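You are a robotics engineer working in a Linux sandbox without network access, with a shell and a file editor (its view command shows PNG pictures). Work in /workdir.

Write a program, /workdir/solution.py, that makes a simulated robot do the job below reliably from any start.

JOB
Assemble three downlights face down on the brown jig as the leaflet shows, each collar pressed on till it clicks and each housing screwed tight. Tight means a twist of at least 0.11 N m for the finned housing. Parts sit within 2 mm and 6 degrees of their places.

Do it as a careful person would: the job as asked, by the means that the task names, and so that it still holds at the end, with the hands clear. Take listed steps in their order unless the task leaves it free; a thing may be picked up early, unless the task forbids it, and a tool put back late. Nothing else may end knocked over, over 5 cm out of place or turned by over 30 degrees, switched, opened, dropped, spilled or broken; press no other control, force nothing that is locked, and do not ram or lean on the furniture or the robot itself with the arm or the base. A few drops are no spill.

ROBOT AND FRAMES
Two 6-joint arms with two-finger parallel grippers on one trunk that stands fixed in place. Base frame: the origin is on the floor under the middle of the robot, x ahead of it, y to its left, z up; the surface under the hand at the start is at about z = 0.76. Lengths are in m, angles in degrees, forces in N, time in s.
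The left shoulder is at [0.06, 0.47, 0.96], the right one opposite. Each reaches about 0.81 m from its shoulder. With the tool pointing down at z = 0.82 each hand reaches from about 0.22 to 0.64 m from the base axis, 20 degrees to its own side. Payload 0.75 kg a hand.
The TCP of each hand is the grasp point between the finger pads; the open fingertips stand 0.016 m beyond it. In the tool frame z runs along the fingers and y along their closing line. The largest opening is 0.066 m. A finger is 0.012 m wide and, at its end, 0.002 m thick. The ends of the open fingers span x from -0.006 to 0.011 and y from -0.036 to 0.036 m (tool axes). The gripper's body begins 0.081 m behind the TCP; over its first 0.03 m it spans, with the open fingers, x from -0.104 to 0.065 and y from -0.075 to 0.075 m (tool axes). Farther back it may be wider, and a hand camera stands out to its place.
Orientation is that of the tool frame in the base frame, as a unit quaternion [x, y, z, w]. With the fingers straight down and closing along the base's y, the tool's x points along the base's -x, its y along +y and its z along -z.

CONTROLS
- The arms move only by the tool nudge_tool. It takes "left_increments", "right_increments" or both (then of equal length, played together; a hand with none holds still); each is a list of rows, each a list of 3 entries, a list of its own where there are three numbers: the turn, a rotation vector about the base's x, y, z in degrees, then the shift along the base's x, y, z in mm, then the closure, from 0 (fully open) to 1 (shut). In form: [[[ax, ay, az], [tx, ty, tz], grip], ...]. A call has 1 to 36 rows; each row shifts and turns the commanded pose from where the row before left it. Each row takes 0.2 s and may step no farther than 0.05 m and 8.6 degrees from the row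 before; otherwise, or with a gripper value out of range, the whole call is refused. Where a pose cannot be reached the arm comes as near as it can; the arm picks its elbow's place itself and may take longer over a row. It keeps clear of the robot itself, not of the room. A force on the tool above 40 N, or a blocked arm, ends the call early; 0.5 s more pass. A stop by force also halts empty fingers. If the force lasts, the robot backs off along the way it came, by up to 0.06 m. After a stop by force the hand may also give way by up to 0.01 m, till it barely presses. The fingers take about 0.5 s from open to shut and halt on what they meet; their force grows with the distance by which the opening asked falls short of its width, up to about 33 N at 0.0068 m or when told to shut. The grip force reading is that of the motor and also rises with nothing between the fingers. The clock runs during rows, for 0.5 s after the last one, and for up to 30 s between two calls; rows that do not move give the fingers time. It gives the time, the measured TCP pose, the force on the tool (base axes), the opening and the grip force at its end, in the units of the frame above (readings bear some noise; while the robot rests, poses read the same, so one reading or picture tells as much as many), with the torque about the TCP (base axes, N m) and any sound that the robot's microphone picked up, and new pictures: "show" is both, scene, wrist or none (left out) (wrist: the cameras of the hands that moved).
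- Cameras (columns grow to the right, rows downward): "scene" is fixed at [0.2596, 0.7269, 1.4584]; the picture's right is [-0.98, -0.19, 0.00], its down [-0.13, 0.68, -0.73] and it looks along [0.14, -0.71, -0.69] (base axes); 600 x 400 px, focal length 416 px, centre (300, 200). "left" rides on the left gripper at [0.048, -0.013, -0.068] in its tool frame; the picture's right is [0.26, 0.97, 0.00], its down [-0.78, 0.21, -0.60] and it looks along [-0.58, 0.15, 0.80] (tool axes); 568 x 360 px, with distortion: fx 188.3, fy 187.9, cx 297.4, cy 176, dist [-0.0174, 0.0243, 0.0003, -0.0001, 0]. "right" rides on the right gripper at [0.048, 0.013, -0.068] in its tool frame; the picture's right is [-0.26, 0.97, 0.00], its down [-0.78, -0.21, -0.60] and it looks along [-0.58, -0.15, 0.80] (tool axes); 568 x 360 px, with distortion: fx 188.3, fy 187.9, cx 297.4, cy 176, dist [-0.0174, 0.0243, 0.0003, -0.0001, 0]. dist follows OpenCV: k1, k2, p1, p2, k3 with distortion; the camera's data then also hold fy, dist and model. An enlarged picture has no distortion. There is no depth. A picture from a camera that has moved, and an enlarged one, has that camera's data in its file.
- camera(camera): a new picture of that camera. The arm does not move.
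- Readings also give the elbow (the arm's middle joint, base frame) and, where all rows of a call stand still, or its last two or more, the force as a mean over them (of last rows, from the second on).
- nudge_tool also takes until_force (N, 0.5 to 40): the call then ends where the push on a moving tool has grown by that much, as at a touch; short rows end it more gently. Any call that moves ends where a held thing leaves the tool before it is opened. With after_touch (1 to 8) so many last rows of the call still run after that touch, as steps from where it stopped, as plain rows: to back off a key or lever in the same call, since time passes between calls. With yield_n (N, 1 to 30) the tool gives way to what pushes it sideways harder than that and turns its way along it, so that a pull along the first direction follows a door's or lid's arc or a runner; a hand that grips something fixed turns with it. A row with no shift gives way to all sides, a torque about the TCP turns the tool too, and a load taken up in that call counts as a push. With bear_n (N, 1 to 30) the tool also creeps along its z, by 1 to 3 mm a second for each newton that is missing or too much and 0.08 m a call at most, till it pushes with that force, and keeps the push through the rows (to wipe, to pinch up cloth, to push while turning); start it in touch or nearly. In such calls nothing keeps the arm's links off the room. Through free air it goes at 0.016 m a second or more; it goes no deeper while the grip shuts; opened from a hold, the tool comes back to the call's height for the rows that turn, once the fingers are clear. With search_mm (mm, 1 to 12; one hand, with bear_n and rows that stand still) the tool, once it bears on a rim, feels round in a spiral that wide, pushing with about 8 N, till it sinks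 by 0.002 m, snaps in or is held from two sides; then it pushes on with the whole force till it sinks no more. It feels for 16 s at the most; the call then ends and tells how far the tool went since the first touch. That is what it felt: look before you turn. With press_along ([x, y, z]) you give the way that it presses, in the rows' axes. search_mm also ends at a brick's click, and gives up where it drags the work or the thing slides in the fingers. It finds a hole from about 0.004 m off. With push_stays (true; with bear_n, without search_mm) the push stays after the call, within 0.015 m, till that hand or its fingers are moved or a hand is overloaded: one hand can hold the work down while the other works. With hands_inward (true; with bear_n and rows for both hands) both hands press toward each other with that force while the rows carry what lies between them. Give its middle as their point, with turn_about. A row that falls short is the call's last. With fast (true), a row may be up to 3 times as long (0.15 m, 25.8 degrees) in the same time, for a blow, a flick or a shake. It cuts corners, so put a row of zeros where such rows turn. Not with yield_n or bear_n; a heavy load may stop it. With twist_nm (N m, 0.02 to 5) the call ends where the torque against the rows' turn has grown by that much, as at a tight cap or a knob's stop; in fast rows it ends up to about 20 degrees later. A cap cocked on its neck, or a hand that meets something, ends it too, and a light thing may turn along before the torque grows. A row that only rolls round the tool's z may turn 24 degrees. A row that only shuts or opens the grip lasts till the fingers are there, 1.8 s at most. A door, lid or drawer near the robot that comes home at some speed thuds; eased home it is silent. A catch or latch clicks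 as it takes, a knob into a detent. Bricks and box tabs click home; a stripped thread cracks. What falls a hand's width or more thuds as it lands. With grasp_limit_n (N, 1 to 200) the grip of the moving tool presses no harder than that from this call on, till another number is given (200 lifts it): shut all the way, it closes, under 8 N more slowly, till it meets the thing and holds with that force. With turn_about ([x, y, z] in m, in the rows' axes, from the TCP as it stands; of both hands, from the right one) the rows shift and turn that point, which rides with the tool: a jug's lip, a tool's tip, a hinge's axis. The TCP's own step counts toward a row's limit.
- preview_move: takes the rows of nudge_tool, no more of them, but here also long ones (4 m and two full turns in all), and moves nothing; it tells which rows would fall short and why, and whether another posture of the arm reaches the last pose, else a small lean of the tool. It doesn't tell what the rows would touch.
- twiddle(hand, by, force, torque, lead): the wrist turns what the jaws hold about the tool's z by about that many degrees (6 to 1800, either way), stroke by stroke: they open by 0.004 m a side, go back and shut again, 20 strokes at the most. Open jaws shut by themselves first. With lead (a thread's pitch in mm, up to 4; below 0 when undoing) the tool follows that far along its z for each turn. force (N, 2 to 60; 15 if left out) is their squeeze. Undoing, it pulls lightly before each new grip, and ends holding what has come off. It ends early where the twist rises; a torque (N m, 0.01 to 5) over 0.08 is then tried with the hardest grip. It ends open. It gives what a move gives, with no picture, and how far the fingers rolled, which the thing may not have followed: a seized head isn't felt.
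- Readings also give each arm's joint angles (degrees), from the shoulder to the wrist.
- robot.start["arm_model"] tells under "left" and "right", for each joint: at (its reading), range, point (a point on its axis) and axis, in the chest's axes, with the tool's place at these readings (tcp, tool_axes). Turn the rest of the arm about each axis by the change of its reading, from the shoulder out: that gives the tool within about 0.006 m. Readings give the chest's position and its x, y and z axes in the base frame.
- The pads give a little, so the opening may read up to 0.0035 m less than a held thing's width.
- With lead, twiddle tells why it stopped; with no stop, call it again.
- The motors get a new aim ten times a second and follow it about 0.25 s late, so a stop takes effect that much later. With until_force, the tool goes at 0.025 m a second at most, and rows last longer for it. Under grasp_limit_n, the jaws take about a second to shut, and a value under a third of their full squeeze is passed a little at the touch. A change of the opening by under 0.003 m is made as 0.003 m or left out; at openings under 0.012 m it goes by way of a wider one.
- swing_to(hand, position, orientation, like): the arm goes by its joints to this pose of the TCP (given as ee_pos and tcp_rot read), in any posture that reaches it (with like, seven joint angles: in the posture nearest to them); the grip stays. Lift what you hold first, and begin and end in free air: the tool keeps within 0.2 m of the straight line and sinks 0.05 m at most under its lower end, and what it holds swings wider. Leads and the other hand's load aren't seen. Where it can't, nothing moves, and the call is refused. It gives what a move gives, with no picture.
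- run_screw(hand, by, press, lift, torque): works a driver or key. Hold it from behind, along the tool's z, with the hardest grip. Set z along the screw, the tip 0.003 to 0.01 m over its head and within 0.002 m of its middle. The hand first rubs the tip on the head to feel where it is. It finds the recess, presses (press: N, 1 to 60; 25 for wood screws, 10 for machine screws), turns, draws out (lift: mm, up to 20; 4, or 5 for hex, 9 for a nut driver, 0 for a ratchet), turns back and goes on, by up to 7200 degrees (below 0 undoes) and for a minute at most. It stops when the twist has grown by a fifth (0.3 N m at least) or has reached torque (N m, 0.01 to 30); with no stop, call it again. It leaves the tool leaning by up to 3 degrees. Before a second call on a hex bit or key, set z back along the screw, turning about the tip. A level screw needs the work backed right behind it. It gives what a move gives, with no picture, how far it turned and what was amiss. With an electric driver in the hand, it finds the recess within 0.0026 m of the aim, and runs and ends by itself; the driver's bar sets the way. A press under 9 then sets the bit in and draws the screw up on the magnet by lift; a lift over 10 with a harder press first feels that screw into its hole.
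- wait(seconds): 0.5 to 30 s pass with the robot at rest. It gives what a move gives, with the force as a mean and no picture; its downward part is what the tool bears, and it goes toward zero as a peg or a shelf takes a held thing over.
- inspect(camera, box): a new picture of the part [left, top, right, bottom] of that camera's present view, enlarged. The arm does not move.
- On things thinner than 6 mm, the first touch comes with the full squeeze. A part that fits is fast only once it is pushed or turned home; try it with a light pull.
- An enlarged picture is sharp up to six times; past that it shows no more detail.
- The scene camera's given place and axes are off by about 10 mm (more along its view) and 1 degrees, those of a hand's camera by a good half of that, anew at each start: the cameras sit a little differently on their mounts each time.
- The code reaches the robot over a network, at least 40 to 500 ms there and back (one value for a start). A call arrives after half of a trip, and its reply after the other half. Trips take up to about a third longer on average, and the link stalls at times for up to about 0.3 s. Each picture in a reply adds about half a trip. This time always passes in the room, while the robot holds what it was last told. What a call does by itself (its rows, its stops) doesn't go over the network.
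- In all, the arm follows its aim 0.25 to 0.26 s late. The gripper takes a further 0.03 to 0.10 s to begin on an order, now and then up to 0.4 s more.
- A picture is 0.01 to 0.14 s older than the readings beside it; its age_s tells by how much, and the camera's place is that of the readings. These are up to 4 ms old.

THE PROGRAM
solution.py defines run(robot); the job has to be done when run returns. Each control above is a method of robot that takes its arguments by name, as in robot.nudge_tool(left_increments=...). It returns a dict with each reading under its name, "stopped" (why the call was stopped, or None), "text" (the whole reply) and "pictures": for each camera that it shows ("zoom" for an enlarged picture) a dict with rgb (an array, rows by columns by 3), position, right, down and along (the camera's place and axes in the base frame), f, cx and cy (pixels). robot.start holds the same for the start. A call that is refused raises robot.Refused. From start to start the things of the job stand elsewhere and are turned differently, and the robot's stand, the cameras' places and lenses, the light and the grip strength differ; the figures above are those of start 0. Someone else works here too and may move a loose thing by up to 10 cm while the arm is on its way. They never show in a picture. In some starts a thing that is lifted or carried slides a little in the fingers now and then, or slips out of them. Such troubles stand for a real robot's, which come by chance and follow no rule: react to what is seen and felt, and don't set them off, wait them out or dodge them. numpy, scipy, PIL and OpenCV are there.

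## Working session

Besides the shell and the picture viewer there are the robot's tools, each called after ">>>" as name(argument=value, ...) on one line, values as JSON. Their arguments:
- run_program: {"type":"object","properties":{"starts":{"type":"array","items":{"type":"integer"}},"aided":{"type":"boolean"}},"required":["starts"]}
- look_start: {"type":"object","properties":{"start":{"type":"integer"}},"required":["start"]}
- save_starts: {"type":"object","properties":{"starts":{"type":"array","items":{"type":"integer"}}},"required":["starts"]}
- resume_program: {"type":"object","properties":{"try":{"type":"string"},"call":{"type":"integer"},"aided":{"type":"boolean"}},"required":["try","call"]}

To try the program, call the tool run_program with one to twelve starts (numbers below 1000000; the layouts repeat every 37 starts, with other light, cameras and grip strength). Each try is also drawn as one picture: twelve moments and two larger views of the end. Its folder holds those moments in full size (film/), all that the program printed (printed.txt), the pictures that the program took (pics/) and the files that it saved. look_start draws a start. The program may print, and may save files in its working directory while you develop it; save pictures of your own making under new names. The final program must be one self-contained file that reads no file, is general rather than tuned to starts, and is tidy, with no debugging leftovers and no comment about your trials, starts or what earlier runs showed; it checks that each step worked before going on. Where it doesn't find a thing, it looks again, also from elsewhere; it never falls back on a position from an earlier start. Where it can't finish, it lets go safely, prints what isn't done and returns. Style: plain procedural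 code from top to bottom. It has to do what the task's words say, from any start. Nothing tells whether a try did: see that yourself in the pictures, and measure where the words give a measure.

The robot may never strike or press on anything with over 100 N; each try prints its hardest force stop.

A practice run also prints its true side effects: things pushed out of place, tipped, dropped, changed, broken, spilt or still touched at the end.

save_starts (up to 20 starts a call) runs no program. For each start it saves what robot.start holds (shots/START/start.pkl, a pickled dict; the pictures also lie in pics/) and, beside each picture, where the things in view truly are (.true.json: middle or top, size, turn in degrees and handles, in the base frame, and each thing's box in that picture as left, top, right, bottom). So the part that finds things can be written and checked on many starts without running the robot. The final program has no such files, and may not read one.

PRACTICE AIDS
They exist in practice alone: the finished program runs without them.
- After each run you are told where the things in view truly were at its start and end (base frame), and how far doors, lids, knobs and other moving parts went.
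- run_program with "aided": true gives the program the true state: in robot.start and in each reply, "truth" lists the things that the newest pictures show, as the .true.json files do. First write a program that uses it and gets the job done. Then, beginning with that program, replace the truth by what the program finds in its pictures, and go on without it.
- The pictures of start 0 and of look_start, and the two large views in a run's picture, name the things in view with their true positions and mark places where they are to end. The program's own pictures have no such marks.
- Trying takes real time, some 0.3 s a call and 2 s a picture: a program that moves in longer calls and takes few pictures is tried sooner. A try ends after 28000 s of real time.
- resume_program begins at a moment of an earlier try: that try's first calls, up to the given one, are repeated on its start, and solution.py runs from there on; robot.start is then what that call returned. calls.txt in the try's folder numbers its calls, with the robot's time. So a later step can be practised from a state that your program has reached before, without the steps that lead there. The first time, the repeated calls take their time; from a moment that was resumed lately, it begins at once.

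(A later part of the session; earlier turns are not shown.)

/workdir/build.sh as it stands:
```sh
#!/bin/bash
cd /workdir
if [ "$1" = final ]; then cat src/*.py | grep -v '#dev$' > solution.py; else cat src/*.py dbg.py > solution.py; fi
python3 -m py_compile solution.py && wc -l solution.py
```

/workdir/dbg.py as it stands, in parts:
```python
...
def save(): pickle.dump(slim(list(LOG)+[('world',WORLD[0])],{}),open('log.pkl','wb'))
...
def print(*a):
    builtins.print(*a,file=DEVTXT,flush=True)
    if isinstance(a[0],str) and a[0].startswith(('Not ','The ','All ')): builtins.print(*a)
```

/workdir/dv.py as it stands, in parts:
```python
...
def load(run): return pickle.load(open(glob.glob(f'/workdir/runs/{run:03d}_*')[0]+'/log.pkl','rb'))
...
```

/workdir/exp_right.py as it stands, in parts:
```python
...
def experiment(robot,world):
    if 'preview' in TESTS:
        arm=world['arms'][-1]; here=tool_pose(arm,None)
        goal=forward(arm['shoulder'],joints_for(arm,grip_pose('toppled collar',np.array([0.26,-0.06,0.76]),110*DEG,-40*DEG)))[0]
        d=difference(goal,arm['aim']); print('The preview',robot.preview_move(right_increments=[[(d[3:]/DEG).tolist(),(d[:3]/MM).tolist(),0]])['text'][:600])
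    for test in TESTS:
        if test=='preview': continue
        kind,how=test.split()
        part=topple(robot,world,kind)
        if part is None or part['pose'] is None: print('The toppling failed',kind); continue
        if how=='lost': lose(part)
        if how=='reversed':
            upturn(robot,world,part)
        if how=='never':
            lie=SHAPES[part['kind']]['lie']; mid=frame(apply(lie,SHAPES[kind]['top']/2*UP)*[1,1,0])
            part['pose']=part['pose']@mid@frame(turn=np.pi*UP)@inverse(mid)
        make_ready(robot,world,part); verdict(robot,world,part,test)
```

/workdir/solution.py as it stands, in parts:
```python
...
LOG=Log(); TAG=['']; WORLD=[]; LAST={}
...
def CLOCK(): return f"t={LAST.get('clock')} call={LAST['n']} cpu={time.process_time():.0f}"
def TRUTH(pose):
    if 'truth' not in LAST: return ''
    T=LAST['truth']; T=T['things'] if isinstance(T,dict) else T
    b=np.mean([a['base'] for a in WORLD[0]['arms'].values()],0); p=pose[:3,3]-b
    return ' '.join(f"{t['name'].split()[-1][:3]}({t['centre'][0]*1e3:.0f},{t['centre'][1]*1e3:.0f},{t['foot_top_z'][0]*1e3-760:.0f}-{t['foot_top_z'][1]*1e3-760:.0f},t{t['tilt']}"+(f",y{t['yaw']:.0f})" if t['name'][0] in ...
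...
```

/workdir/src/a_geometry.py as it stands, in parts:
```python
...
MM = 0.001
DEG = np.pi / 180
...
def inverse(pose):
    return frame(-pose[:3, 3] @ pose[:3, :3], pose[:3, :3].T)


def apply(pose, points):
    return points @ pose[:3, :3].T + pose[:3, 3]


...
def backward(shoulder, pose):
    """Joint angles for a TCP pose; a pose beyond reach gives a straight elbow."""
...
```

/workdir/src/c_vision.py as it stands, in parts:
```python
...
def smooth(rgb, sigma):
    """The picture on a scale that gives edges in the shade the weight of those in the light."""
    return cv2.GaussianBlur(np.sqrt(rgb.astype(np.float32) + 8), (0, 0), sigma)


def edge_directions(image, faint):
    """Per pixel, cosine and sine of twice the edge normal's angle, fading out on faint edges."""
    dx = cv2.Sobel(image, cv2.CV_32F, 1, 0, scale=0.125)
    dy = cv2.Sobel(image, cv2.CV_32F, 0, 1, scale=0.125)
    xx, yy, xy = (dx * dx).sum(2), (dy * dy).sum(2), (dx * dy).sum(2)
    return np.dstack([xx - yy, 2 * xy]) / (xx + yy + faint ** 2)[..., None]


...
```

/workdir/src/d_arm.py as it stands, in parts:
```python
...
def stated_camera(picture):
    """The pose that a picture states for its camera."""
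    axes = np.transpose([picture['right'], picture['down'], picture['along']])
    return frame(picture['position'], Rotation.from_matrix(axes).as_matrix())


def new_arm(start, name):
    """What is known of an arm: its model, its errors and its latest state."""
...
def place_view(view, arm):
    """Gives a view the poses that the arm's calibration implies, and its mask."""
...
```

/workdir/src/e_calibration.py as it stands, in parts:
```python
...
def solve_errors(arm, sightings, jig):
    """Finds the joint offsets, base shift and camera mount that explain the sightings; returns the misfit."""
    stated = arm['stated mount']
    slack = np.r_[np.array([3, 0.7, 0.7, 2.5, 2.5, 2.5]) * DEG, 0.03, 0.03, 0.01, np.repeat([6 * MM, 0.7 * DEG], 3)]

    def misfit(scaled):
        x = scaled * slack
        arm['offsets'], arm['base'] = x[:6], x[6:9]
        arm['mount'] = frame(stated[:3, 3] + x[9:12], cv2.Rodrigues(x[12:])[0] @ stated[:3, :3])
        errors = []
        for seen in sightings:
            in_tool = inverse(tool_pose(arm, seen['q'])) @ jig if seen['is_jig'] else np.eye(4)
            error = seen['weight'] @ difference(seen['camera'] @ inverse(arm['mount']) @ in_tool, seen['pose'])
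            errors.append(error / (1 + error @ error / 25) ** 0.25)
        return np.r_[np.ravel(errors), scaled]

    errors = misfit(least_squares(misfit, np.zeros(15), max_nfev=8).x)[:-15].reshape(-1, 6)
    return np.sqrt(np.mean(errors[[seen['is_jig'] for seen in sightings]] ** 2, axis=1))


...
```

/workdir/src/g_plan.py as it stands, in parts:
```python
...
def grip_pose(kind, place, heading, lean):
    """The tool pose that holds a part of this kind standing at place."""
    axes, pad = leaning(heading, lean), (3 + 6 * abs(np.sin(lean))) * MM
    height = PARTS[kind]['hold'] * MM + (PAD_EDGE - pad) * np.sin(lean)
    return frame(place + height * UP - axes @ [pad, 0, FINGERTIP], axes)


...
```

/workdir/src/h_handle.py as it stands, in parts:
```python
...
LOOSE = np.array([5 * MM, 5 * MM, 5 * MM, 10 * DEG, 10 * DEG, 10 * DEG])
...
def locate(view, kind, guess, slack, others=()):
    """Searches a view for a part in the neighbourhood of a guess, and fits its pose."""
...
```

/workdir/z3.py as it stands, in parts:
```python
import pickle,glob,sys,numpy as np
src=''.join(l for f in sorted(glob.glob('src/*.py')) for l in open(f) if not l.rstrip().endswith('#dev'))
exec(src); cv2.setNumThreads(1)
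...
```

>>> run_program(starts=[2017,2018,2019], aided=true)

```text
start 2017: the program ran to its end; ended at 1295 s after 665 calls; force stops 0; side effects: none; picture: runs/074_start2017/film.png
truly, at the start (base frame, m): trim ring middle [0.278, 0.247, 0.766], turned -99.0 degrees; small bowl middle [0.475, 0.512, 0.773], turned 135.0 degrees; led module middle [0.27, -0.211, 0.765], turned 96.0 degrees; trim ring middle [0.397, 0.347, 0.766], turned -91.0 degrees; small bowl middle [0.484, 0.402, 0.773], turned -50.0 degrees; spot lens middle [0.341, 0.161, 0.765], turned -123.0 degrees; led module middle [0.56, 0.059, 0.765], turned -111.0 degrees; trim ring middle [0.525, 0.258, 0.766], turned -132.0 degrees; small bowl middle [0.292, 0.387, 0.773], turned -31.0 degrees; spot lens middle [0.332, -0.002, 0.765], turned 47.0 degrees; led module middle [0.572, -0.115, 0.765], turned -178.0 degrees; small collar middle [0.265, -0.054, 0.771], turned -102.0 degrees; finned housing middle [0.483, -0.362, 0.791], turned -12.0 degrees; small collar middle [0.352, -0.298, 0.771], turned -161.0 degrees; finned housing middle [0.56, -0.246, 0.791], turned -86.0 degrees; small collar middle [0.386, -0.203, 0.771], turned -115.0 degrees
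truly, at the end (base frame, m): trim ring middle [0.47, 0.141, 0.778], turned -89.0 degrees; small bowl middle [0.47, 0.025, 0.788], turned 80.0 degrees; led module middle [0.471, -0.09, 0.817], turned 81.0 degrees; trim ring middle [0.47, 0.025, 0.778], turned -89.0 degrees; small bowl middle [0.47, 0.14, 0.788], turned -80.0 degrees; trim ring middle [0.47, -0.09, 0.778], turned 89.0 degrees; small bowl middle [0.47, -0.09, 0.788], turned -115.0 degrees; led module middle [0.47, 0.025, 0.817], turned -166.0 degrees; small collar middle [0.47, 0.14, 0.805], turned -72.0 degrees; finned housing middle [0.47, 0.141, 0.806], turned -121.0 degrees; small collar middle [0.47, -0.09, 0.805], turned -157.0 degrees; finned housing middle [0.47, 0.025, 0.806], turned 125.0 degrees; small collar middle [0.47, 0.025, 0.805], turned -50.0 degrees; finned housing middle [0.47, -0.09, 0.806], turned 88.0 degrees; wide downlight housing middle [0.659, 0.622, 0.777], turned -90.0 degrees
The ring is missing and is looked for.
All three downlights are assembled.

start 2018: the program ran to its end; ended at 1441 s after 772 calls; force stops 0; side effects: none; picture: runs/074_start2018/film.png
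truly, at the start (base frame, m): trim ring middle [0.424, 0.3, 0.766], turned -109.0 degrees; small bowl middle [0.512, 0.399, 0.773], turned 74.0 degrees; led module middle [0.609, -0.109, 0.765], turned 130.0 degrees; trim ring middle [0.537, 0.252, 0.766], turned -84.0 degrees; small bowl middle [0.41, 0.404, 0.773], turned -10.0 degrees; spot lens middle [0.419, 0.148, 0.765], turned -75.0 degrees; led module middle [0.601, 0.049, 0.765], turned -150.0 degrees; trim ring middle [0.407, 0.06, 0.766], turned 178.0 degrees; small bowl middle [0.605, 0.151, 0.773], turned 151.0 degrees; spot lens middle [0.297, -0.142, 0.765], turned 87.0 degrees; small collar middle [0.395, -0.06, 0.771], turned 166.0 degrees; finned housing middle [0.329, -0.415, 0.791], turned 3.0 degrees; small collar middle [0.597, -0.263, 0.771], turned -3.0 degrees; finned housing middle [0.467, -0.401, 0.791], turned 16.0 degrees; small collar middle [0.405, -0.145, 0.771], turned -133.0 degrees; finned housing middle [0.446, -0.298, 0.791], turned 163.0 degrees
truly, at the end (base frame, m): trim ring middle [0.52, -0.025, 0.778], turned -90.0 degrees; trim ring middle [0.52, 0.091, 0.778], turned -89.0 degrees; small bowl middle [0.52, -0.14, 0.788], turned -77.0 degrees; led module middle [0.52, -0.139, 0.817], turned 130.0 degrees; trim ring middle [0.52, -0.14, 0.778], turned 91.0 degrees; small bowl middle [0.52, -0.025, 0.788], turned 125.0 degrees; small collar middle [0.52, -0.14, 0.805], turned 155.0 degrees; finned housing middle [0.52, -0.14, 0.806], turned -147.0 degrees; finned housing middle [0.52, 0.091, 0.806], turned -94.0 degrees; small collar middle [0.52, 0.09, 0.805], turned -93.0 degrees; finned housing middle [0.52, -0.025, 0.806], turned -38.0 degrees
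The bowl is missing and is looked for.
All three downlights are assembled.

start 2019: the program ran to its end; ended at 1514 s after 707 calls; force stops 0; side effects: none; picture: runs/074_start2019/film.png
truly, at the start (base frame, m): trim ring middle [0.573, 0.176, 0.766], turned -17.0 degrees; small bowl middle [0.386, 0.413, 0.773], turned 32.0 degrees; led module middle [0.298, -0.458, 0.765], turned 27.0 degrees; trim ring middle [0.377, 0.147, 0.766], turned -96.0 degrees; small bowl middle [0.638, 0.356, 0.773], turned -24.0 degrees; led module middle [0.34, -0.048, 0.765], turned 0.0 degrees; trim ring middle [0.511, 0.305, 0.766], turned -172.0 degrees; small bowl middle [0.467, 0.389, 0.773], turned 10.0 degrees; spot lens middle [0.38, -0.105, 0.765], turned 122.0 degrees; led module middle [0.425, -0.276, 0.765], turned 50.0 degrees; small collar middle [0.297, -0.335, 0.771], turned -111.0 degrees; finned housing middle [0.35, -0.227, 0.791], turned 24.0 degrees; small collar middle [0.448, -0.339, 0.771], turned 24.0 degrees; finned housing middle [0.426, -0.425, 0.791], turned -145.0 degrees; small collar middle [0.528, -0.319, 0.771], turned 10.0 degrees; finned housing middle [0.645, -0.377, 0.791], turned 130.0 degrees
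truly, at the end (base frame, m): trim ring middle [0.52, -0.076, 0.778], turned -89.0 degrees; small bowl middle [0.52, -0.075, 0.788], turned -26.0 degrees; led module middle [0.521, 0.039, 0.817], turned 105.0 degrees; trim ring middle [0.52, 0.039, 0.778], turned -90.0 degrees; small bowl middle [0.52, 0.039, 0.788], turned -56.0 degrees; led module middle [0.52, -0.075, 0.817], turned -9.0 degrees; trim ring middle [0.52, -0.19, 0.778], turned 91.0 degrees; led module middle [0.521, -0.19, 0.817], turned 41.0 degrees; small collar middle [0.52, 0.039, 0.805], turned -62.0 degrees; finned housing middle [0.52, 0.039, 0.806], turned -116.0 degrees; small collar middle [0.52, -0.19, 0.805], turned 28.0 degrees; finned housing middle [0.52, -0.19, 0.806], turned 56.0 degrees; finned housing middle [0.52, -0.076, 0.806], turned -19.0 degrees
All three downlights are assembled.
```

```bash
cd /workdir; for f in runs/074_*/dev.txt; do grep -A1 "low leg" $f | grep -v "^--" | paste - - | sed 's/  */ /g' | cut -c1-150; done; python3 st.py 74 | cut -c1-400
```

```text
 low leg [ -1.42 -266.27 -0. ] of [ -7.44 -490.47 41.81] level 57.49760018660044	 held bowl 0.87 [ 0.06 0.23 0.18 -0.13 -0.2 -0. ]
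 low leg [31.09 -5.85 -0. ] of [129.91 -24.36 60.18] level 45.96661709350924	 held lens 0.84 [ 0.05 -0.09 -0.24 -0.02 -0.12 0. ]
 low leg 0 of [ 83.9 229.02 66.34] level 71.37506630239942	 held collar 0.86 [-0.19 -0.17 0.25 0.33 0.18 -0. ]
 low leg [93.88 57.03 -0. ] of [199.33 121.12 76.01] level 66.99944318957674	 held led 0.95 [-0. -0.21 0.48 -0.27 -0.13 0. ]
 low leg 0 of [-90. 81.72 73.78] level 62.44494687790048	 held led 0.97 [ 0.01 0.14 -0.25 -0.19 0.32 -0.01]
 low leg 0 of [-102.76 140.33 73.44] level 81.36678326115288	 held led 0.97 [-0.28 -0.42 -0.28 0.05 0.11 0. ]
 low leg [-15.32 50.06 -0. ] of [-90.45 271.62 68.32] level 73.76453890781676	 held housing 0.93 [-0.18 -0.13 -0.31 0.13 -0.01 0.19]
 low leg [50.34 34.44 -0. ] of [166.73 113.78 70.38] level 79.01666652852523	 held housing 0.87 [ 0.19 -0.03 0.32 -0.05 -0.02 0.21]
 low leg 0 of [-98.37 -47.11 68.56] level 74.3678036691674	 held housing 0.94 [ 0. 0.1 -0.25 0.18 0.01 0.02]
 low leg 0 of [-249.64 -110.08 13.61] level 56.36841995760089	 held bowl 0.91 [ 0.13 -0.04 0.24 -0.1 0.27 -0. ]
 low leg 0 of [-287.93 -97.1 13.53] level 54.65381745045683	 held led 0.85 [ 0.16 -0.24 0.06 0.05 -0.1 0. ]
 low leg 0 of [125.64 -79.44 67.83] level 46.28462559216606	 held collar 0.89 [ 0.72 0.48 0.9 0.62 0.2 -0. ]
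 low leg 0 of [-77.5 238.77 64.02] level 67.9591765471762	 held collar 0.82 [-0.08 -0.32 -0.1 -0.07 0.21 0. ]
 low leg [108.13 -46.54 -0. ] of [209.97 -90.76 76.39] level 68.27721038422251	 held led 0.95 [ 0.34 -0.05 0.1 0.16 -0.09 -0. ]
 low leg [108.77 55.77 -0. ] of [211.38 108.97 75.01] level 66.5168447350889	 held led 0.98 [ 0.21 0.13 -0.05 0.1 -0.02 -0. ]
 low leg 0 of [-90.5 84.94 73.19] level 63.727852648978846	 held led 0.93 [-0.15 -0.36 0.16 0.07 -0.29 -0. ]
 low leg [11.76 50.89 0.03] of [ 74.31 274.71 68.18] level 74.90201729544754	 held housing 0.92 [-0.62 -0.67 -0. -0.01 -0.12 -0.02]
 low leg [100.3 51.48 -0. ] of [210.92 109.69 69.09] level 74.40305901556255	 held housing 0.94 [ 0.17 0.07 -0.21 0.12 0. 0.04]
 low leg [113.59 165.48 -0. ] of [190.54 277.24 68.93] level 77.49011382882887	 held housing 0.91 [-0.07 -0.21 -0.03 0.05 -0.11 -0.16]
 low leg 0 of [ -8.42 244.52 65.71] level 72.18263910793243	 held collar 0.68 [ 2.11 1.53 2.13 0.36 -1.21 0.01]
 low leg [ 4.05 61.83 -0. ] of [ 13.33 204.92 14.02] level 83.81299021090116	 held collar 0.91 [-0.9 -0.89 0.85 0.54 1.1 -0. ]
 low leg 0 of [94.95 85.65 74.69] level 66.66615792217479	 held led 0.96 [ 0.16 -0.1 0.21 -0.11 0.09 0. ]
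 low leg [ 79.7 -12.19 0. ] of [180.61 -27.04 73.9 ] level 62.93590099869628	 held led 0.96 [-0.04 -0.13 0.11 0.04 -0.06 0. ]
 low leg [ 5.39 182.93 -0. ] of [ 11.51 389.64 13.99] level 76.76707945961314	 held led 0.96 [ 0.1 -0.11 0.48 0.04 0.01 -0. ]
 low leg [108.81 56.68 -0. ] of [210.18 111.42 74.93] level 65.38390064090727	 held led 0.97 [-0.18 0.26 -0.08 0.09 0.07 -0. ]
 low leg [-33.87 86.17 -0. ] of [-124.46 301.89 68.82] level 75.86009927273585	 held housing 0.89 [ 0.23 0.22 0.25 0.22 -0.22 -0.13]
 low leg [95.46 22.82 -0. ] of [209.45 51.17 69.7 ] level 75.3591495572441	 held housing 0.91 [-0.64 0.34 0.21 -0.16 -0.03 -0.46]
 low leg [ 48.3 121.01 -0. ] of [ 94.36 236.46 69.35] level 76.91133163845032	 held housing 0.91 [ 0.17 -0.07 0.18 -0.12 -0.08 -0.18]
074_start2017 found 19  rin:l0LP !The ring is missing and is looked for.! rin:l0d rin:l8d rin:l0> rin:r8d bow:l0d bow:l8dL bow:l0> bow:r0d len:l0md len:r0dL len:l8d col:r0dp col:l0dp col:r21dp led:r0d led:l21d led:r21d hou:r21dT909 hou:r0>m hou:l0dT906 hou:r27mdT906 cpu=129
074_start2018 found 19  rin:l8d rin:l0>m rin:r0d rin:l0>m rin:r21d bow:l8d bow:l0>LP !The bowl is missing and is looked for.! bow:l0> bow:r0d bow:l21>mmmm bow:r21d led:l32>m len:r0dL len:l8Ldd len:l0> len:r21d col:r0mdp col:r21Lddp col:r8> col:l8dp led:r8d led:r0> led:l8d led:r27d hou:r21dT903 hou:r0> hou:l15ddT907 hou:r0dT905 cpu=151
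074_start2019 found 18  rin:l15d rin:l0> rin:r8d rin:l8> rin:r8d bow:l15d bow:l0> bow:r8d bow:l0> bow:r15d len:r0d len:r15d len:l15d col:r0dp col:r8Ldp col:r0> col:l21mdp led:r0d led:r15d led:r0> led:l21d hou:r15mdT910 hou:r0> hou:l21dT905 hou:r0mdT901 cpu=137
```

```bash
cd /workdir; ./build.sh final; awk 'length>120{print FILENAME": "FNR": "length}' solution.py; cp solution.py old/final_d.py; cp -r src old/src_074; grep -c "dev\b\|TRUTH\|LOG\|TAG\|CLOCK\|truth\|open(" solution.py
```

```text
1851 solution.py
0
```

>>> run_program(starts=[1077,1078,1079,1080,1081,1082])

```text
start 1077: the program ran to its end; ended at 1211 s after 649 calls; force stops 1, the hardest at 40 N; side effects: none; picture: runs/075_start1077/film.png
truly, at the start (base frame, m): trim ring middle [0.334, 0.187, 0.766], turned -79.0 degrees; small bowl middle [0.274, 0.279, 0.773], turned -99.0 degrees; led module middle [0.582, -0.058, 0.765], turned -96.0 degrees; trim ring middle [0.354, -0.053, 0.766], turned 70.0 degrees; small bowl middle [0.45, 0.215, 0.773], turned 48.0 degrees; led module middle [0.322, -0.402, 0.765], turned 86.0 degrees; trim ring middle [0.515, 0.119, 0.766], turned -92.0 degrees; small bowl middle [0.619, 0.331, 0.773], turned 116.0 degrees; spot lens middle [0.51, -0.365, 0.765], turned -138.0 degrees; led module middle [0.257, -0.073, 0.765], turned 112.0 degrees; small collar middle [0.259, -0.298, 0.771], turned 151.0 degrees; finned housing middle [0.349, -0.244, 0.791], turned 128.0 degrees; small collar middle [0.489, -0.442, 0.771], turned 167.0 degrees; finned housing middle [0.606, -0.442, 0.791], turned 43.0 degrees; small collar middle [0.629, -0.225, 0.771], turned -132.0 degrees; finned housing middle [0.29, -0.513, 0.791], turned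 -105.0 degrees
truly, at the end (base frame, m): trim ring middle [0.47, -0.24, 0.778], turned -90.0 degrees; small bowl middle [0.47, -0.125, 0.788], turned -141.0 degrees; trim ring middle [0.47, -0.125, 0.778], turned 91.0 degrees; small bowl middle [0.47, -0.24, 0.788], turned -15.0 degrees; trim ring middle [0.471, -0.01, 0.778], turned -90.0 degrees; small bowl middle [0.47, -0.01, 0.788], turned 77.0 degrees; spot lens middle [0.469, -0.126, 0.804], turned -110.0 degrees; led module middle [0.47, -0.125, 0.817], turned 89.0 degrees; finned housing middle [0.47, -0.24, 0.806], turned -61.0 degrees; finned housing middle [0.471, -0.01, 0.806], turned -87.0 degrees; finned housing middle [0.47, -0.125, 0.806], turned 126.0 degrees; wide downlight housing middle [0.659, 0.472, 0.777], turned -90.0 degrees
All three downlights are assembled.

start 1078: the program ran to its end; ended at 1368 s after 724 calls; force stops 0; side effects: none; picture: runs/075_start1078/film.png
truly, at the start (base frame, m): trim ring middle [0.351, 0.099, 0.766], turned -58.0 degrees; small bowl middle [0.351, 0.314, 0.773], turned -14.0 degrees; spot lens middle [0.381, -0.066, 0.765], turned -168.0 degrees; led module middle [0.411, -0.209, 0.765], turned -65.0 degrees; trim ring middle [0.474, 0.195, 0.766], turned -90.0 degrees; small bowl middle [0.432, 0.381, 0.773], turned 126.0 degrees; led module middle [0.316, -0.353, 0.765], turned -43.0 degrees; trim ring middle [0.586, 0.134, 0.766], turned 109.0 degrees; small bowl middle [0.331, 0.208, 0.773], turned 10.0 degrees; led module middle [0.546, -0.45, 0.765], turned -27.0 degrees; small collar middle [0.42, -0.007, 0.771], turned -86.0 degrees; finned housing middle [0.326, -0.442, 0.791], turned 114.0 degrees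; small collar middle [0.65, -0.338, 0.771], turned -45.0 degrees; finned housing middle [0.426, -0.427, 0.791], turned 43.0 degrees; small collar middle [0.58, -0.333, 0.771], turned 147.0 degrees; finned housing middle [0.629, -0.444, 0.791], turned -110.0 degrees
truly, at the end (base frame, m): trim ring middle [0.52, -0.19, 0.778], turned -90.0 degrees; small bowl middle [0.52, -0.19, 0.788], turned -79.0 degrees; spot lens middle [0.52, -0.191, 0.804], turned 167.0 degrees; led module middle [0.52, -0.075, 0.817], turned -66.0 degrees; trim ring middle [0.52, 0.04, 0.778], turned -89.0 degrees; small bowl middle [0.52, 0.04, 0.788], turned 147.0 degrees; trim ring middle [0.519, -0.075, 0.778], turned 90.0 degrees; small bowl middle [0.52, -0.075, 0.788], turned -20.0 degrees; small collar middle [0.52, -0.075, 0.805], turned -97.0 degrees; finned housing middle [0.52, -0.19, 0.806], turned -47.0 degrees; small collar middle [0.52, 0.04, 0.805], turned 26.0 degrees; finned housing middle [0.52, 0.04, 0.806], turned -67.0 degrees; finned housing middle [0.519, -0.075, 0.806], turned 111.0 degrees; wide downlight housing middle [0.709, 0.522, 0.777], turned -90.0 degrees
All three downlights are assembled.

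start 1079: the program ran to its end; ended at 2065 s after 882 calls; force stops 0; side effects: none; picture: runs/075_start1079/film.png
truly, at the start (base frame, m): trim ring middle [0.362, 0.223, 0.766], turned -92.0 degrees; small bowl middle [0.434, 0.025, 0.773], turned 127.0 degrees; spot lens middle [0.379, -0.041, 0.765], turned 85.0 degrees; led module middle [0.393, -0.226, 0.765], turned 174.0 degrees; trim ring middle [0.45, 0.188, 0.766], turned -92.0 degrees; small bowl middle [0.471, 0.327, 0.773], turned 135.0 degrees; led module middle [0.33, -0.504, 0.765], turned 152.0 degrees; trim ring middle [0.569, 0.138, 0.766], turned -177.0 degrees; small bowl middle [0.618, 0.37, 0.773], turned -75.0 degrees; led module middle [0.388, -0.467, 0.765], turned -62.0 degrees; small collar middle [0.529, -0.456, 0.771], turned -77.0 degrees; finned housing middle [0.354, -0.348, 0.791], turned -73.0 degrees; small collar middle [0.395, -0.167, 0.771], turned -123.0 degrees; finned housing middle [0.493, -0.373, 0.791], turned -97.0 degrees; small collar middle [0.68, -0.362, 0.771], turned 121.0 degrees; finned housing middle [0.669, -0.165, 0.791], turned 4.0 degrees
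truly, at the end (base frame, m): trim ring middle [0.52, -0.19, 0.778], turned -89.0 degrees; small bowl middle [0.52, -0.076, 0.788], turned 110.0 degrees; spot lens middle [0.521, -0.191, 0.804], turned 64.0 degrees; led module middle [0.589, -0.129, 0.765], turned -131.0 degrees; trim ring middle [0.52, 0.04, 0.778], turned -89.0 degrees; trim ring middle [0.52, -0.076, 0.778], turned 91.0 degrees; finned housing middle [0.52, 0.04, 0.806], turned 162.0 degrees; small collar middle [0.52, -0.19, 0.805], turned -135.0 degrees; finned housing middle [0.52, -0.076, 0.806], turned 132.0 degrees; finned housing middle [0.52, -0.19, 0.806], turned 156.0 degrees
The collar is missing and is looked for.
The housing has slipped out of the fingers.
The fallen housing is looked for.
The toppled housing is being set upright.
The toppled housing is being set upright.
The housing does not go onto its seat and is put down for a new grip.
All three downlights are assembled.

start 1080: the program ran to its end; ended at 1331 s after 720 calls; force stops 0; side effects: none; picture: runs/075_start1080/film.png
truly, at the start (base frame, m): trim ring middle [0.342, -0.021, 0.766], turned 5.0 degrees; small bowl middle [0.394, 0.167, 0.773], turned -147.0 degrees; led module middle [0.665, -0.147, 0.765], turned 160.0 degrees; trim ring middle [0.437, 0.272, 0.766], turned 123.0 degrees; small bowl middle [0.522, 0.375, 0.773], turned 40.0 degrees; led module middle [0.409, 0.066, 0.765], turned 129.0 degrees; trim ring middle [0.569, 0.208, 0.766], turned -68.0 degrees; small bowl middle [0.422, 0.436, 0.773], turned -61.0 degrees; spot lens middle [0.375, -0.196, 0.765], turned -61.0 degrees; led module middle [0.436, -0.047, 0.765], turned -85.0 degrees; small collar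 middle [0.397, -0.256, 0.771], turned 127.0 degrees; finned housing middle [0.333, -0.483, 0.791], turned -130.0 degrees; small collar middle [0.508, -0.456, 0.771], turned -97.0 degrees; finned housing middle [0.522, -0.364, 0.791], turned 11.0 degrees; small collar middle [0.618, -0.286, 0.771], turned 98.0 degrees; finned housing middle [0.719, -0.218, 0.791], turned 91.0 degrees
truly, at the end (base frame, m): trim ring middle [0.52, -0.191, 0.778], turned 91.0 degrees; small bowl middle [0.52, -0.19, 0.788], turned 159.0 degrees; trim ring middle [0.52, -0.075, 0.778], turned 91.0 degrees; led module middle [0.521, -0.075, 0.817], turned 109.0 degrees; trim ring middle [0.52, 0.039, 0.778], turned -90.0 degrees; small bowl middle [0.52, -0.075, 0.788], turned -145.0 degrees; spot lens middle [0.52, -0.074, 0.804], turned -60.0 degrees; led module middle [0.52, -0.191, 0.817], turned -71.0 degrees; small collar middle [0.52, -0.19, 0.805], turned 123.0 degrees; finned housing middle [0.52, 0.039, 0.806], turned 130.0 degrees; small collar middle [0.52, 0.04, 0.805], turned -17.0 degrees; finned housing middle [0.52, -0.075, 0.806], turned -138.0 degrees; finned housing middle [0.52, -0.191, 0.806], turned -119.0 degrees; wide downlight housing middle [0.709, 0.522, 0.777], turned -90.0 degrees
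All three downlights are assembled.

start 1081: the program ran to its end; ended at 1324 s after 656 calls; force stops 0; side effects: none; picture: runs/075_start1081/film.png
truly, at the start (base frame, m): trim ring middle [0.303, 0.252, 0.766], turned 151.0 degrees; small bowl middle [0.58, 0.166, 0.773], turned -121.0 degrees; spot lens middle [0.35, -0.158, 0.765], turned -90.0 degrees; led module middle [0.244, -0.317, 0.765], turned -109.0 degrees; trim ring middle [0.418, -0.009, 0.766], turned 21.0 degrees; small bowl middle [0.263, 0.139, 0.773], turned -94.0 degrees; led module middle [0.37, -0.274, 0.765], turned 12.0 degrees; trim ring middle [0.456, 0.305, 0.766], turned -156.0 degrees; small bowl middle [0.575, -0.041, 0.773], turned 16.0 degrees; spot lens middle [0.253, -0.087, 0.765], turned -138.0 degrees; led module middle [0.276, -0.658, 0.765], turned 138.0 degrees; small collar middle [0.305, -0.246, 0.771], turned -27.0 degrees; finned housing middle [0.388, -0.637, 0.791], turned -55.0 degrees; small collar middle [0.452, -0.45, 0.771], turned -65.0 degrees; finned housing middle [0.342, -0.457, 0.791], turned 131.0 degrees; small collar middle [0.599, -0.282, 0.771], turned -104.0 degrees
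truly, at the end (base frame, m): trim ring middle [0.47, -0.11, 0.778], turned 91.0 degrees; small bowl middle [0.47, -0.11, 0.788], turned 166.0 degrees; spot lens middle [0.47, -0.225, 0.804], turned -113.0 degrees; trim ring middle [0.47, -0.34, 0.778], turned -91.0 degrees; small bowl middle [0.47, -0.225, 0.788], turned -147.0 degrees; led module middle [0.47, -0.224, 0.817], turned 9.0 degrees; trim ring middle [0.47, -0.225, 0.778], turned 91.0 degrees; finned housing middle [0.47, -0.11, 0.806], turned -163.0 degrees; finned housing middle [0.47, -0.225, 0.806], turned -19.0 degrees; finned housing middle [0.47, -0.34, 0.806], turned 2.0 degrees; LED test bulb middle [0.567, 0.599, 0.69], turned 0.0 degrees; wide downlight housing middle [0.659, 0.372, 0.777], turned -90.0 degrees
All three downlights are assembled.

start 1082: the program ran to its end; ended at 1350 s after 716 calls; force stops 0; side effects: none; picture: runs/075_start1082/film.png
truly, at the start (base frame, m): trim ring middle [0.283, 0.273, 0.766], turned 57.0 degrees; small bowl middle [0.313, 0.113, 0.773], turned -114.0 degrees; spot lens middle [0.297, 0.029, 0.765], turned 144.0 degrees; led module middle [0.544, -0.345, 0.765], turned 71.0 degrees; trim ring middle [0.4, 0.229, 0.766], turned -109.0 degrees; small bowl middle [0.506, 0.426, 0.773], turned 87.0 degrees; led module middle [0.254, -0.213, 0.765], turned 174.0 degrees; trim ring middle [0.513, 0.256, 0.766], turned -84.0 degrees; small bowl middle [0.358, 0.455, 0.773], turned 18.0 degrees; led module middle [0.337, -0.038, 0.765], turned 55.0 degrees; small collar middle [0.405, -0.251, 0.771], turned -84.0 degrees; finned housing middle [0.338, -0.152, 0.791], turned 51.0 degrees; small collar middle [0.567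, -0.145, 0.771], turned -9.0 degrees; finned housing middle [0.593, -0.228, 0.791], turned -35.0 degrees; small collar middle [0.504, -0.263, 0.771], turned -15.0 degrees; finned housing middle [0.396, -0.334, 0.791], turned -111.0 degrees
truly, at the end (base frame, m): trim ring middle [0.47, -0.024, 0.778], turned 91.0 degrees; small bowl middle [0.47, -0.14, 0.788], turned -146.0 degrees; spot lens middle [0.47, -0.14, 0.804], turned 112.0 degrees; led module middle [0.47, -0.024, 0.817], turned 110.0 degrees; trim ring middle [0.47, -0.14, 0.778], turned -89.0 degrees; trim ring middle [0.47, 0.09, 0.778], turned -90.0 degrees; small bowl middle [0.47, 0.09, 0.788], turned -24.0 degrees; led module middle [0.47, -0.14, 0.817], turned 35.0 degrees; small collar middle [0.47, -0.025, 0.805], turned -86.0 degrees; finned housing middle [0.47, -0.024, 0.806], turned -127.0 degrees; small collar middle [0.47, 0.09, 0.805], turned 67.0 degrees; finned housing middle [0.47, -0.14, 0.806], turned 162.0 degrees; small collar middle [0.47, -0.14, 0.805], turned 3.0 degrees; finned housing middle [0.47, 0.09, 0.806], turned 152.0 degrees; wide downlight housing middle [0.659, 0.572, 0.777], turned -90.0 degrees
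The ring is missing and is looked for.
The housing has slipped out of the fingers.
All three downlights are assembled.
```

```bash
cd /workdir; cat > z4.py <<'E'
import json,glob,sys,numpy as np
from PIL import Image,ImageDraw
run,a,b=sys.argv[1],int(sys.argv[2]),int(sys.argv[3]); step=int(sys.argv[4]) if len(sys.argv)>4 else 1
fs=[f for f in sorted(glob.glob(f'runs/{run}/pics/*_zoom.png')) if a<=int(f.split('/')[-1].split('_')[0])<=b][::step]
W,H=236,150
im=Image.new('RGB',(W*5,H*((len(fs)+4)//5)))
for i,f in enumerate(fs):
    j=json.load(open(f[:-3]+'json'))
    p=Image.open(f).resize((W,H)); d=ImageDraw.Draw(p); d.text((2,2),f.split('/')[-1][:3]+' '+str(np.round(j['position'],2)),fill='yellow'); im.paste(p,(i%5*W,i//5*H))
im.save('v/m.png'); print(len(fs))
E
awk '{t=$2; if (t-p>20) printf "%s:%s ", $1, t; p=t}' runs/075_start1079/calls.txt; echo; grep -h "^     held \(LOOSE \)\?" runs/0[4-7]*/dev.txt | grep -v "toppled\|upturned" | sed 's/\[/ /; s/\]//' | awk '{k=($2=="LOOSE")?$3:$2; o=($2=="LOOSE")?1:0; s=$(3+o); dz=$(6+o); n[k]++; if (s>0.6 && dz<-3) {c[k]++; z[k]=z[k]" "dz}} END{for(k in n) print k,n[k],c[k],z[k]}'
```

```text
94:191.4 496:1040.0 507:1083.9 557:1187.8 564:1226.7 597:1324.0 
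led 455  
ring 570 2  -5.74 -6.87
lens 884  
bowl 543 2  -3.4 -5.29
housing 481 5  -6.52 -3.75 -3.39 -12.72 -12.83
collar 485 2  -8.7 -8.54
```

```bash
cd /workdir; sed -n '480,498p' runs/075_start1079/calls.txt | awk '{printf "%s:%s:%s  ", $1,$2,$4}'; python3 - <<'E'
import glob,json
fs=sorted(glob.glob('/workdir/runs/075_start1079/pics/*_zoom.json'))
n=sum(1 for l in open('/workdir/runs/075_start1079/calls.txt').readlines()[:496] if 'inspect' in l)
print(fs[n-4:n+1])
E
```

```text
480:978.6:nudge_tool  481:980.5:nudge_tool  482:980.9:inspect  483:987.8:nudge_tool  484:991.1:nudge_tool  485:991.5:inspect  486:994.3:nudge_tool  487:994.6:inspect  488:997.6:nudge_tool  489:998.9:nudge_tool  490:1003.7:nudge_tool  491:1004.7:swing_to  492:1007.5:nudge_tool  493:1007.8:inspect  494:1011.7:nudge_tool  495:1012.1:inspect  496:1040.0:nudge_tool  497:1040.4:inspect  498:1042.7:nudge_tool  ['/workdir/runs/075_start1079/pics/537_zoom.json', '/workdir/runs/075_start1079/pics/539_zoom.json', '/workdir/runs/075_start1079/pics/546_zoom.json', '/workdir/runs/075_start1079/pics/548_zoom.json', '/workdir/runs/075_start1079/pics/550_zoom.json']
```

```bash
cd /workdir; python3 z4.py 075_start1079 535 572
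```

```text
16
```

View /workdir/v/m.png

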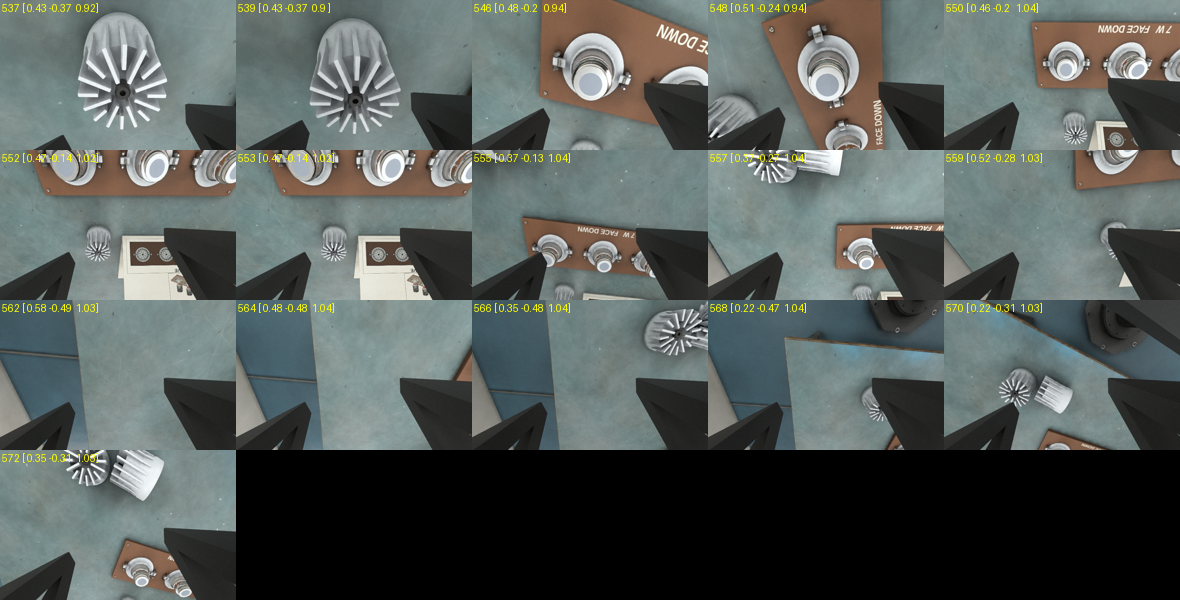

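```bash
cd /workdir; python3 z4.py 075_start1079 632 735
```

```text
28
```

View /workdir/v/m.png

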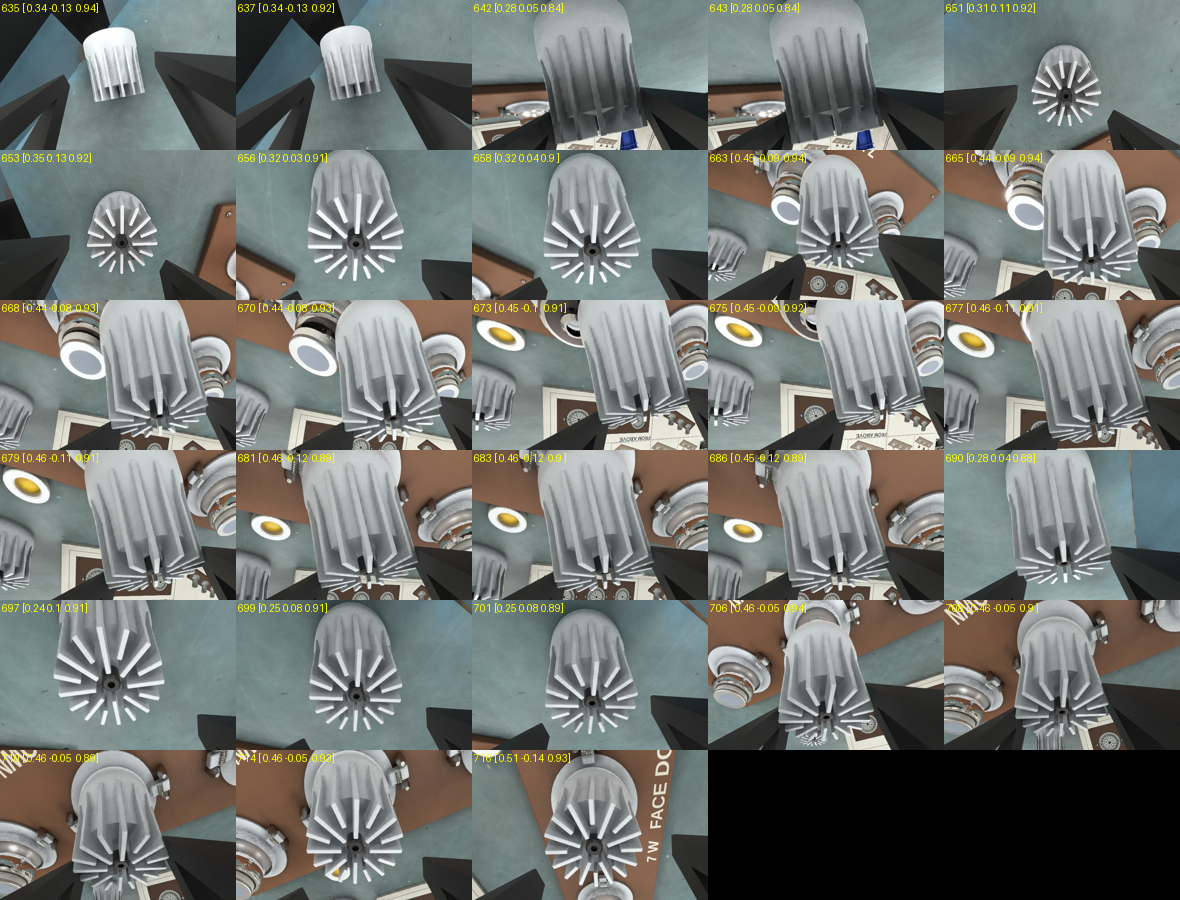

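```bash
cd /workdir; cat > z5.py <<'E'
import pickle,glob,sys,json,numpy as np
from PIL import Image
src=''.join(l for f in sorted(glob.glob('src/*.py')) for l in open(f) if not l.rstrip().endswith('#dev'))
exec(src)
np.set_printoptions(precision=1,suppress=True,linewidth=200)
start=pickle.load(open(glob.glob('shots/*/start.pkl')[0],'rb'))
arm=new_arm(start,'left'); arm['width']=0.0527
out=[]
for n in (656,658,663,665,668,670,673,677,681,686,690,706,708):
    f=f'runs/075_start1079/pics/{n}_zoom'; j=json.load(open(f+'.json')); rgb=np.array(Image.open(f+'.png').convert('RGB'))
    q=backward(arm['shoulder'],stated_camera(j)@inverse(arm['stated mount']))
    v=place_view({'rgb':rgb,'f':j['f'],'centre':np.array([j['cx'],j['cy']]),'q':q,'image':smooth(rgb,0.8),'directions':edge_directions(smooth(rgb,1.4),0.1)},arm)
    T=v['tool']; lean=np.arccos(-T[2,2]); 
    s=f"{n} q {q/DEG} tcp {T[:3,3]/MM} lean {lean/DEG:.0f}"
    if n>660:
        best=None
        for l in (0,10,20,30,40,50,60):
            held=inverse(grip_pose('housing',np.zeros(3),0,l*DEG))
            fit=locate(v,'housing',T@held,LOOSE)
            if best is None or fit['share']>best['share']: best=fit
        h=inverse(T)@best['pose']
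        s+=f" share {best['share']:.2f} foot {best['pose'][:3,3]/MM} tilt {np.arccos(best['pose'][2,2])/DEG:.0f} in-hand lean {np.arctan2(h[0,2],-h[2,2])/DEG:.0f} top-in-tool {apply(h,np.array([0,0,0.062]))/MM}"
    print(s,flush=True)
E
timeout 500 python3 z5.py
```

```text
656 q [-58.6  50.9  58.5  17.2  82.1 -91.5] tcp [361.6  87.9 865.7] lean 20
658 q [-58.6  52.2  59.5  17.3  80.2 -92.1] tcp [361.6  88.7 849. ] lean 20
663 q [-55.6  79.9   0.   21.9 104.8 -61. ] tcp [446.3  34.3 881. ] lean 22 share 0.43 foot [418.8  38.9 824.4] tilt 33 in-hand lean -50 top-in-tool [-5.3  4.7  7.8]
665 q [-56.7  80.6   0.   26.6 103.8 -61.2] tcp [450.5  33.8 880. ] lean 26 share 0.37 foot [475.1  54.5 829. ] tilt 42 in-hand lean 15 top-in-tool [ 9.3 -5.   0.2]
668 q [-56.7  81.4   0.   27.9 103.4 -62.1] tcp [453.8  36.  874.3] lean 28 share 0.94 foot [440.2  27.  803.8] tilt 10 in-hand lean -33 top-in-tool [ 8.5 -4.2  5.6]
670 q [-56.6  81.1   0.   27.7 103.6 -61.9] tcp [453.9  36.3 876.9] lean 28 share 0.97 foot [444.2  29.1 807.3] tilt 6 in-hand lean -28 top-in-tool [ 8.1 -3.8  4.3]
673 q [-58.8  83.2   0.   38.  105.2 -61.5] tcp [455.7  46.3 874.6] lean 38 share 0.38 foot [434.4  57.  822.7] tilt 22 in-hand lean -50 top-in-tool [-3.8  4.6 -2.4]
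677 q [-58.6  83.7   0.   37.2 103.5 -61.4] tcp [459.   42.3 867.8] lean 37 share 0.45 foot [455.2  44.7 798.4] tilt 5 in-hand lean -33 top-in-tool [ 4.8 -4.1  4.8]
681 q [-58.7  85.    0.   33.7 101.7 -61.1] tcp [452.5  32.9 847.2] lean 34 share 0.45 foot [447.6  38.2 777.4] tilt 4 in-hand lean -31 top-in-tool [ 5.  -0.2  6.8]
686 q [-58.8  85.    0.   33.4 101.7 -61.5] tcp [451.   31.6 846.2] lean 34 share 0.50 foot [443.   30.  778.6] tilt 6 in-hand lean -34 top-in-tool [ 4.2 -4.4  3.1]
690 q [ -62.9   54.7   59.1   18.9   94.4 -110. ] tcp [315.2 112.9 849.7] lean 34 share 0.56 foot [306.7 105.  776.5] tilt 8 in-hand lean -35 top-in-tool [ 8.1 -5.5  7.6]
706 q [-53.6  80.1   0.   13.1  86.4 -11.8] tcp [477.9 -20.3 875.4] lean 19 share 0.92 foot [468.8 -17.3 819.4] tilt 1 in-hand lean -17 top-in-tool [ 5.3 -2.4 -8.3]
708 q [-53.5  83.2   0.   12.7  83.2 -12.6] tcp [480.5 -24.8 842.7] lean 19 share 0.96 foot [470.3 -21.9 783.4] tilt 2 in-hand lean -18 top-in-tool [ 6.7 -3.2 -5.2]
```

```bash
cd /workdir; sed -i "s/new_arm(start,'left')/new_arm(start,'right')/; s/for n in (656,658,663,665,668,670,673,677,681,686,690,706,708)/for n in (656,658,663,665,668,670,673,677,681,686,690)/" z5.py; timeout 500 python3 z5.py; cat runs/075_start1079/pics/663_zoom.json | head -c 400
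```

```text
656 q [61.4 61.6 38.8  0.9 59.2  2.5] tcp [361.1  87.4 864. ] lean 20
658 q [61.4 62.6 40.2  1.2 56.7  2.4] tcp [361.1  88.2 847.4] lean 21
663 q [42.1 52.3 49.9  3.  56.   1. ] tcp [506.3 -54.5 898.5] lean 22 share 0.95 foot [495.6 -56.1 825.8] tilt 5 in-hand lean -25 top-in-tool [9.7 0.4 7.9]
665 q [43.  50.  56.   1.5 47.5  2.5] tcp [505.2 -50.3 894.9] lean 27 share 0.62 foot [492.9 -55.3 823. ] tilt 6 in-hand lean -32 top-in-tool [10.6  0.5  6.2]
668 q [43.6 50.8 56.6  1.4 44.6  2.3] tcp [504.8 -42.5 886.8] lean 28 share 0.93 foot [491.6 -51.4 818.1] tilt 10 in-hand lean -38 top-in-tool [8.3 0.5 4.2]
670 q [43.3 50.8 55.9  1.4 45.7  2.1] tcp [506.3 -44.1 890.3] lean 28 share 0.94 foot [497.1 -51.1 822.5] tilt 6 in-hand lean -33 top-in-tool [7.7 0.5 2.9]
673 q [41.5 46.7 68.2  7.7 27.2 -4.1] tcp [514.7 -51.3 886.4] lean 38 share 0.43 foot [516.8 -41.9 815.5] tilt 3 in-hand lean -37 top-in-tool [ 0.1  1.4 11.6]
677 q [39.6 47.  68.5  7.5 27.4 -5. ] tcp [526.5 -68.5 880.4] lean 37 share 0.46 foot [525.6 -63.  812.7] tilt 4 in-hand lean -35 top-in-tool [2.9 0.5 5.1]
681 q [38.6 47.9 70.3  7.3 27.9 -3.9] tcp [523.3 -84.3 857.4] lean 34 share 0.43 foot [517.9 -81.7 789.6] tilt 5 in-hand lean -38 top-in-tool [2.1 0.9 6. ]
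686 q [38.8 47.8 70.8  7.  27.9 -3.7] tcp [521.  -84.7 856.3] lean 34 share 0.90 foot [511.5 -88.5 791. ] tilt 5 in-hand lean -39 top-in-tool [5.6 0.6 0.6]
690 q [ 63.3  56.   57.   17.1  35.8 -21.3] tcp [314.8 112.7 847.9] lean 34 share 0.95 foot [306.8 105.  776.5] tilt 7 in-hand lean -39 top-in-tool [8.7 0.4 6.1]
{"position": [0.4471, -0.0921, 0.945], "right": [-0.4432, 0.8835, 0.152], "down": [0.5441, 0.1303, 0.8289], "along": [0.7124, 0.4501, -0.5384], "f": 306.0, "cx": 322.3, "cy": 285.6, "age_s": 0.044}
```

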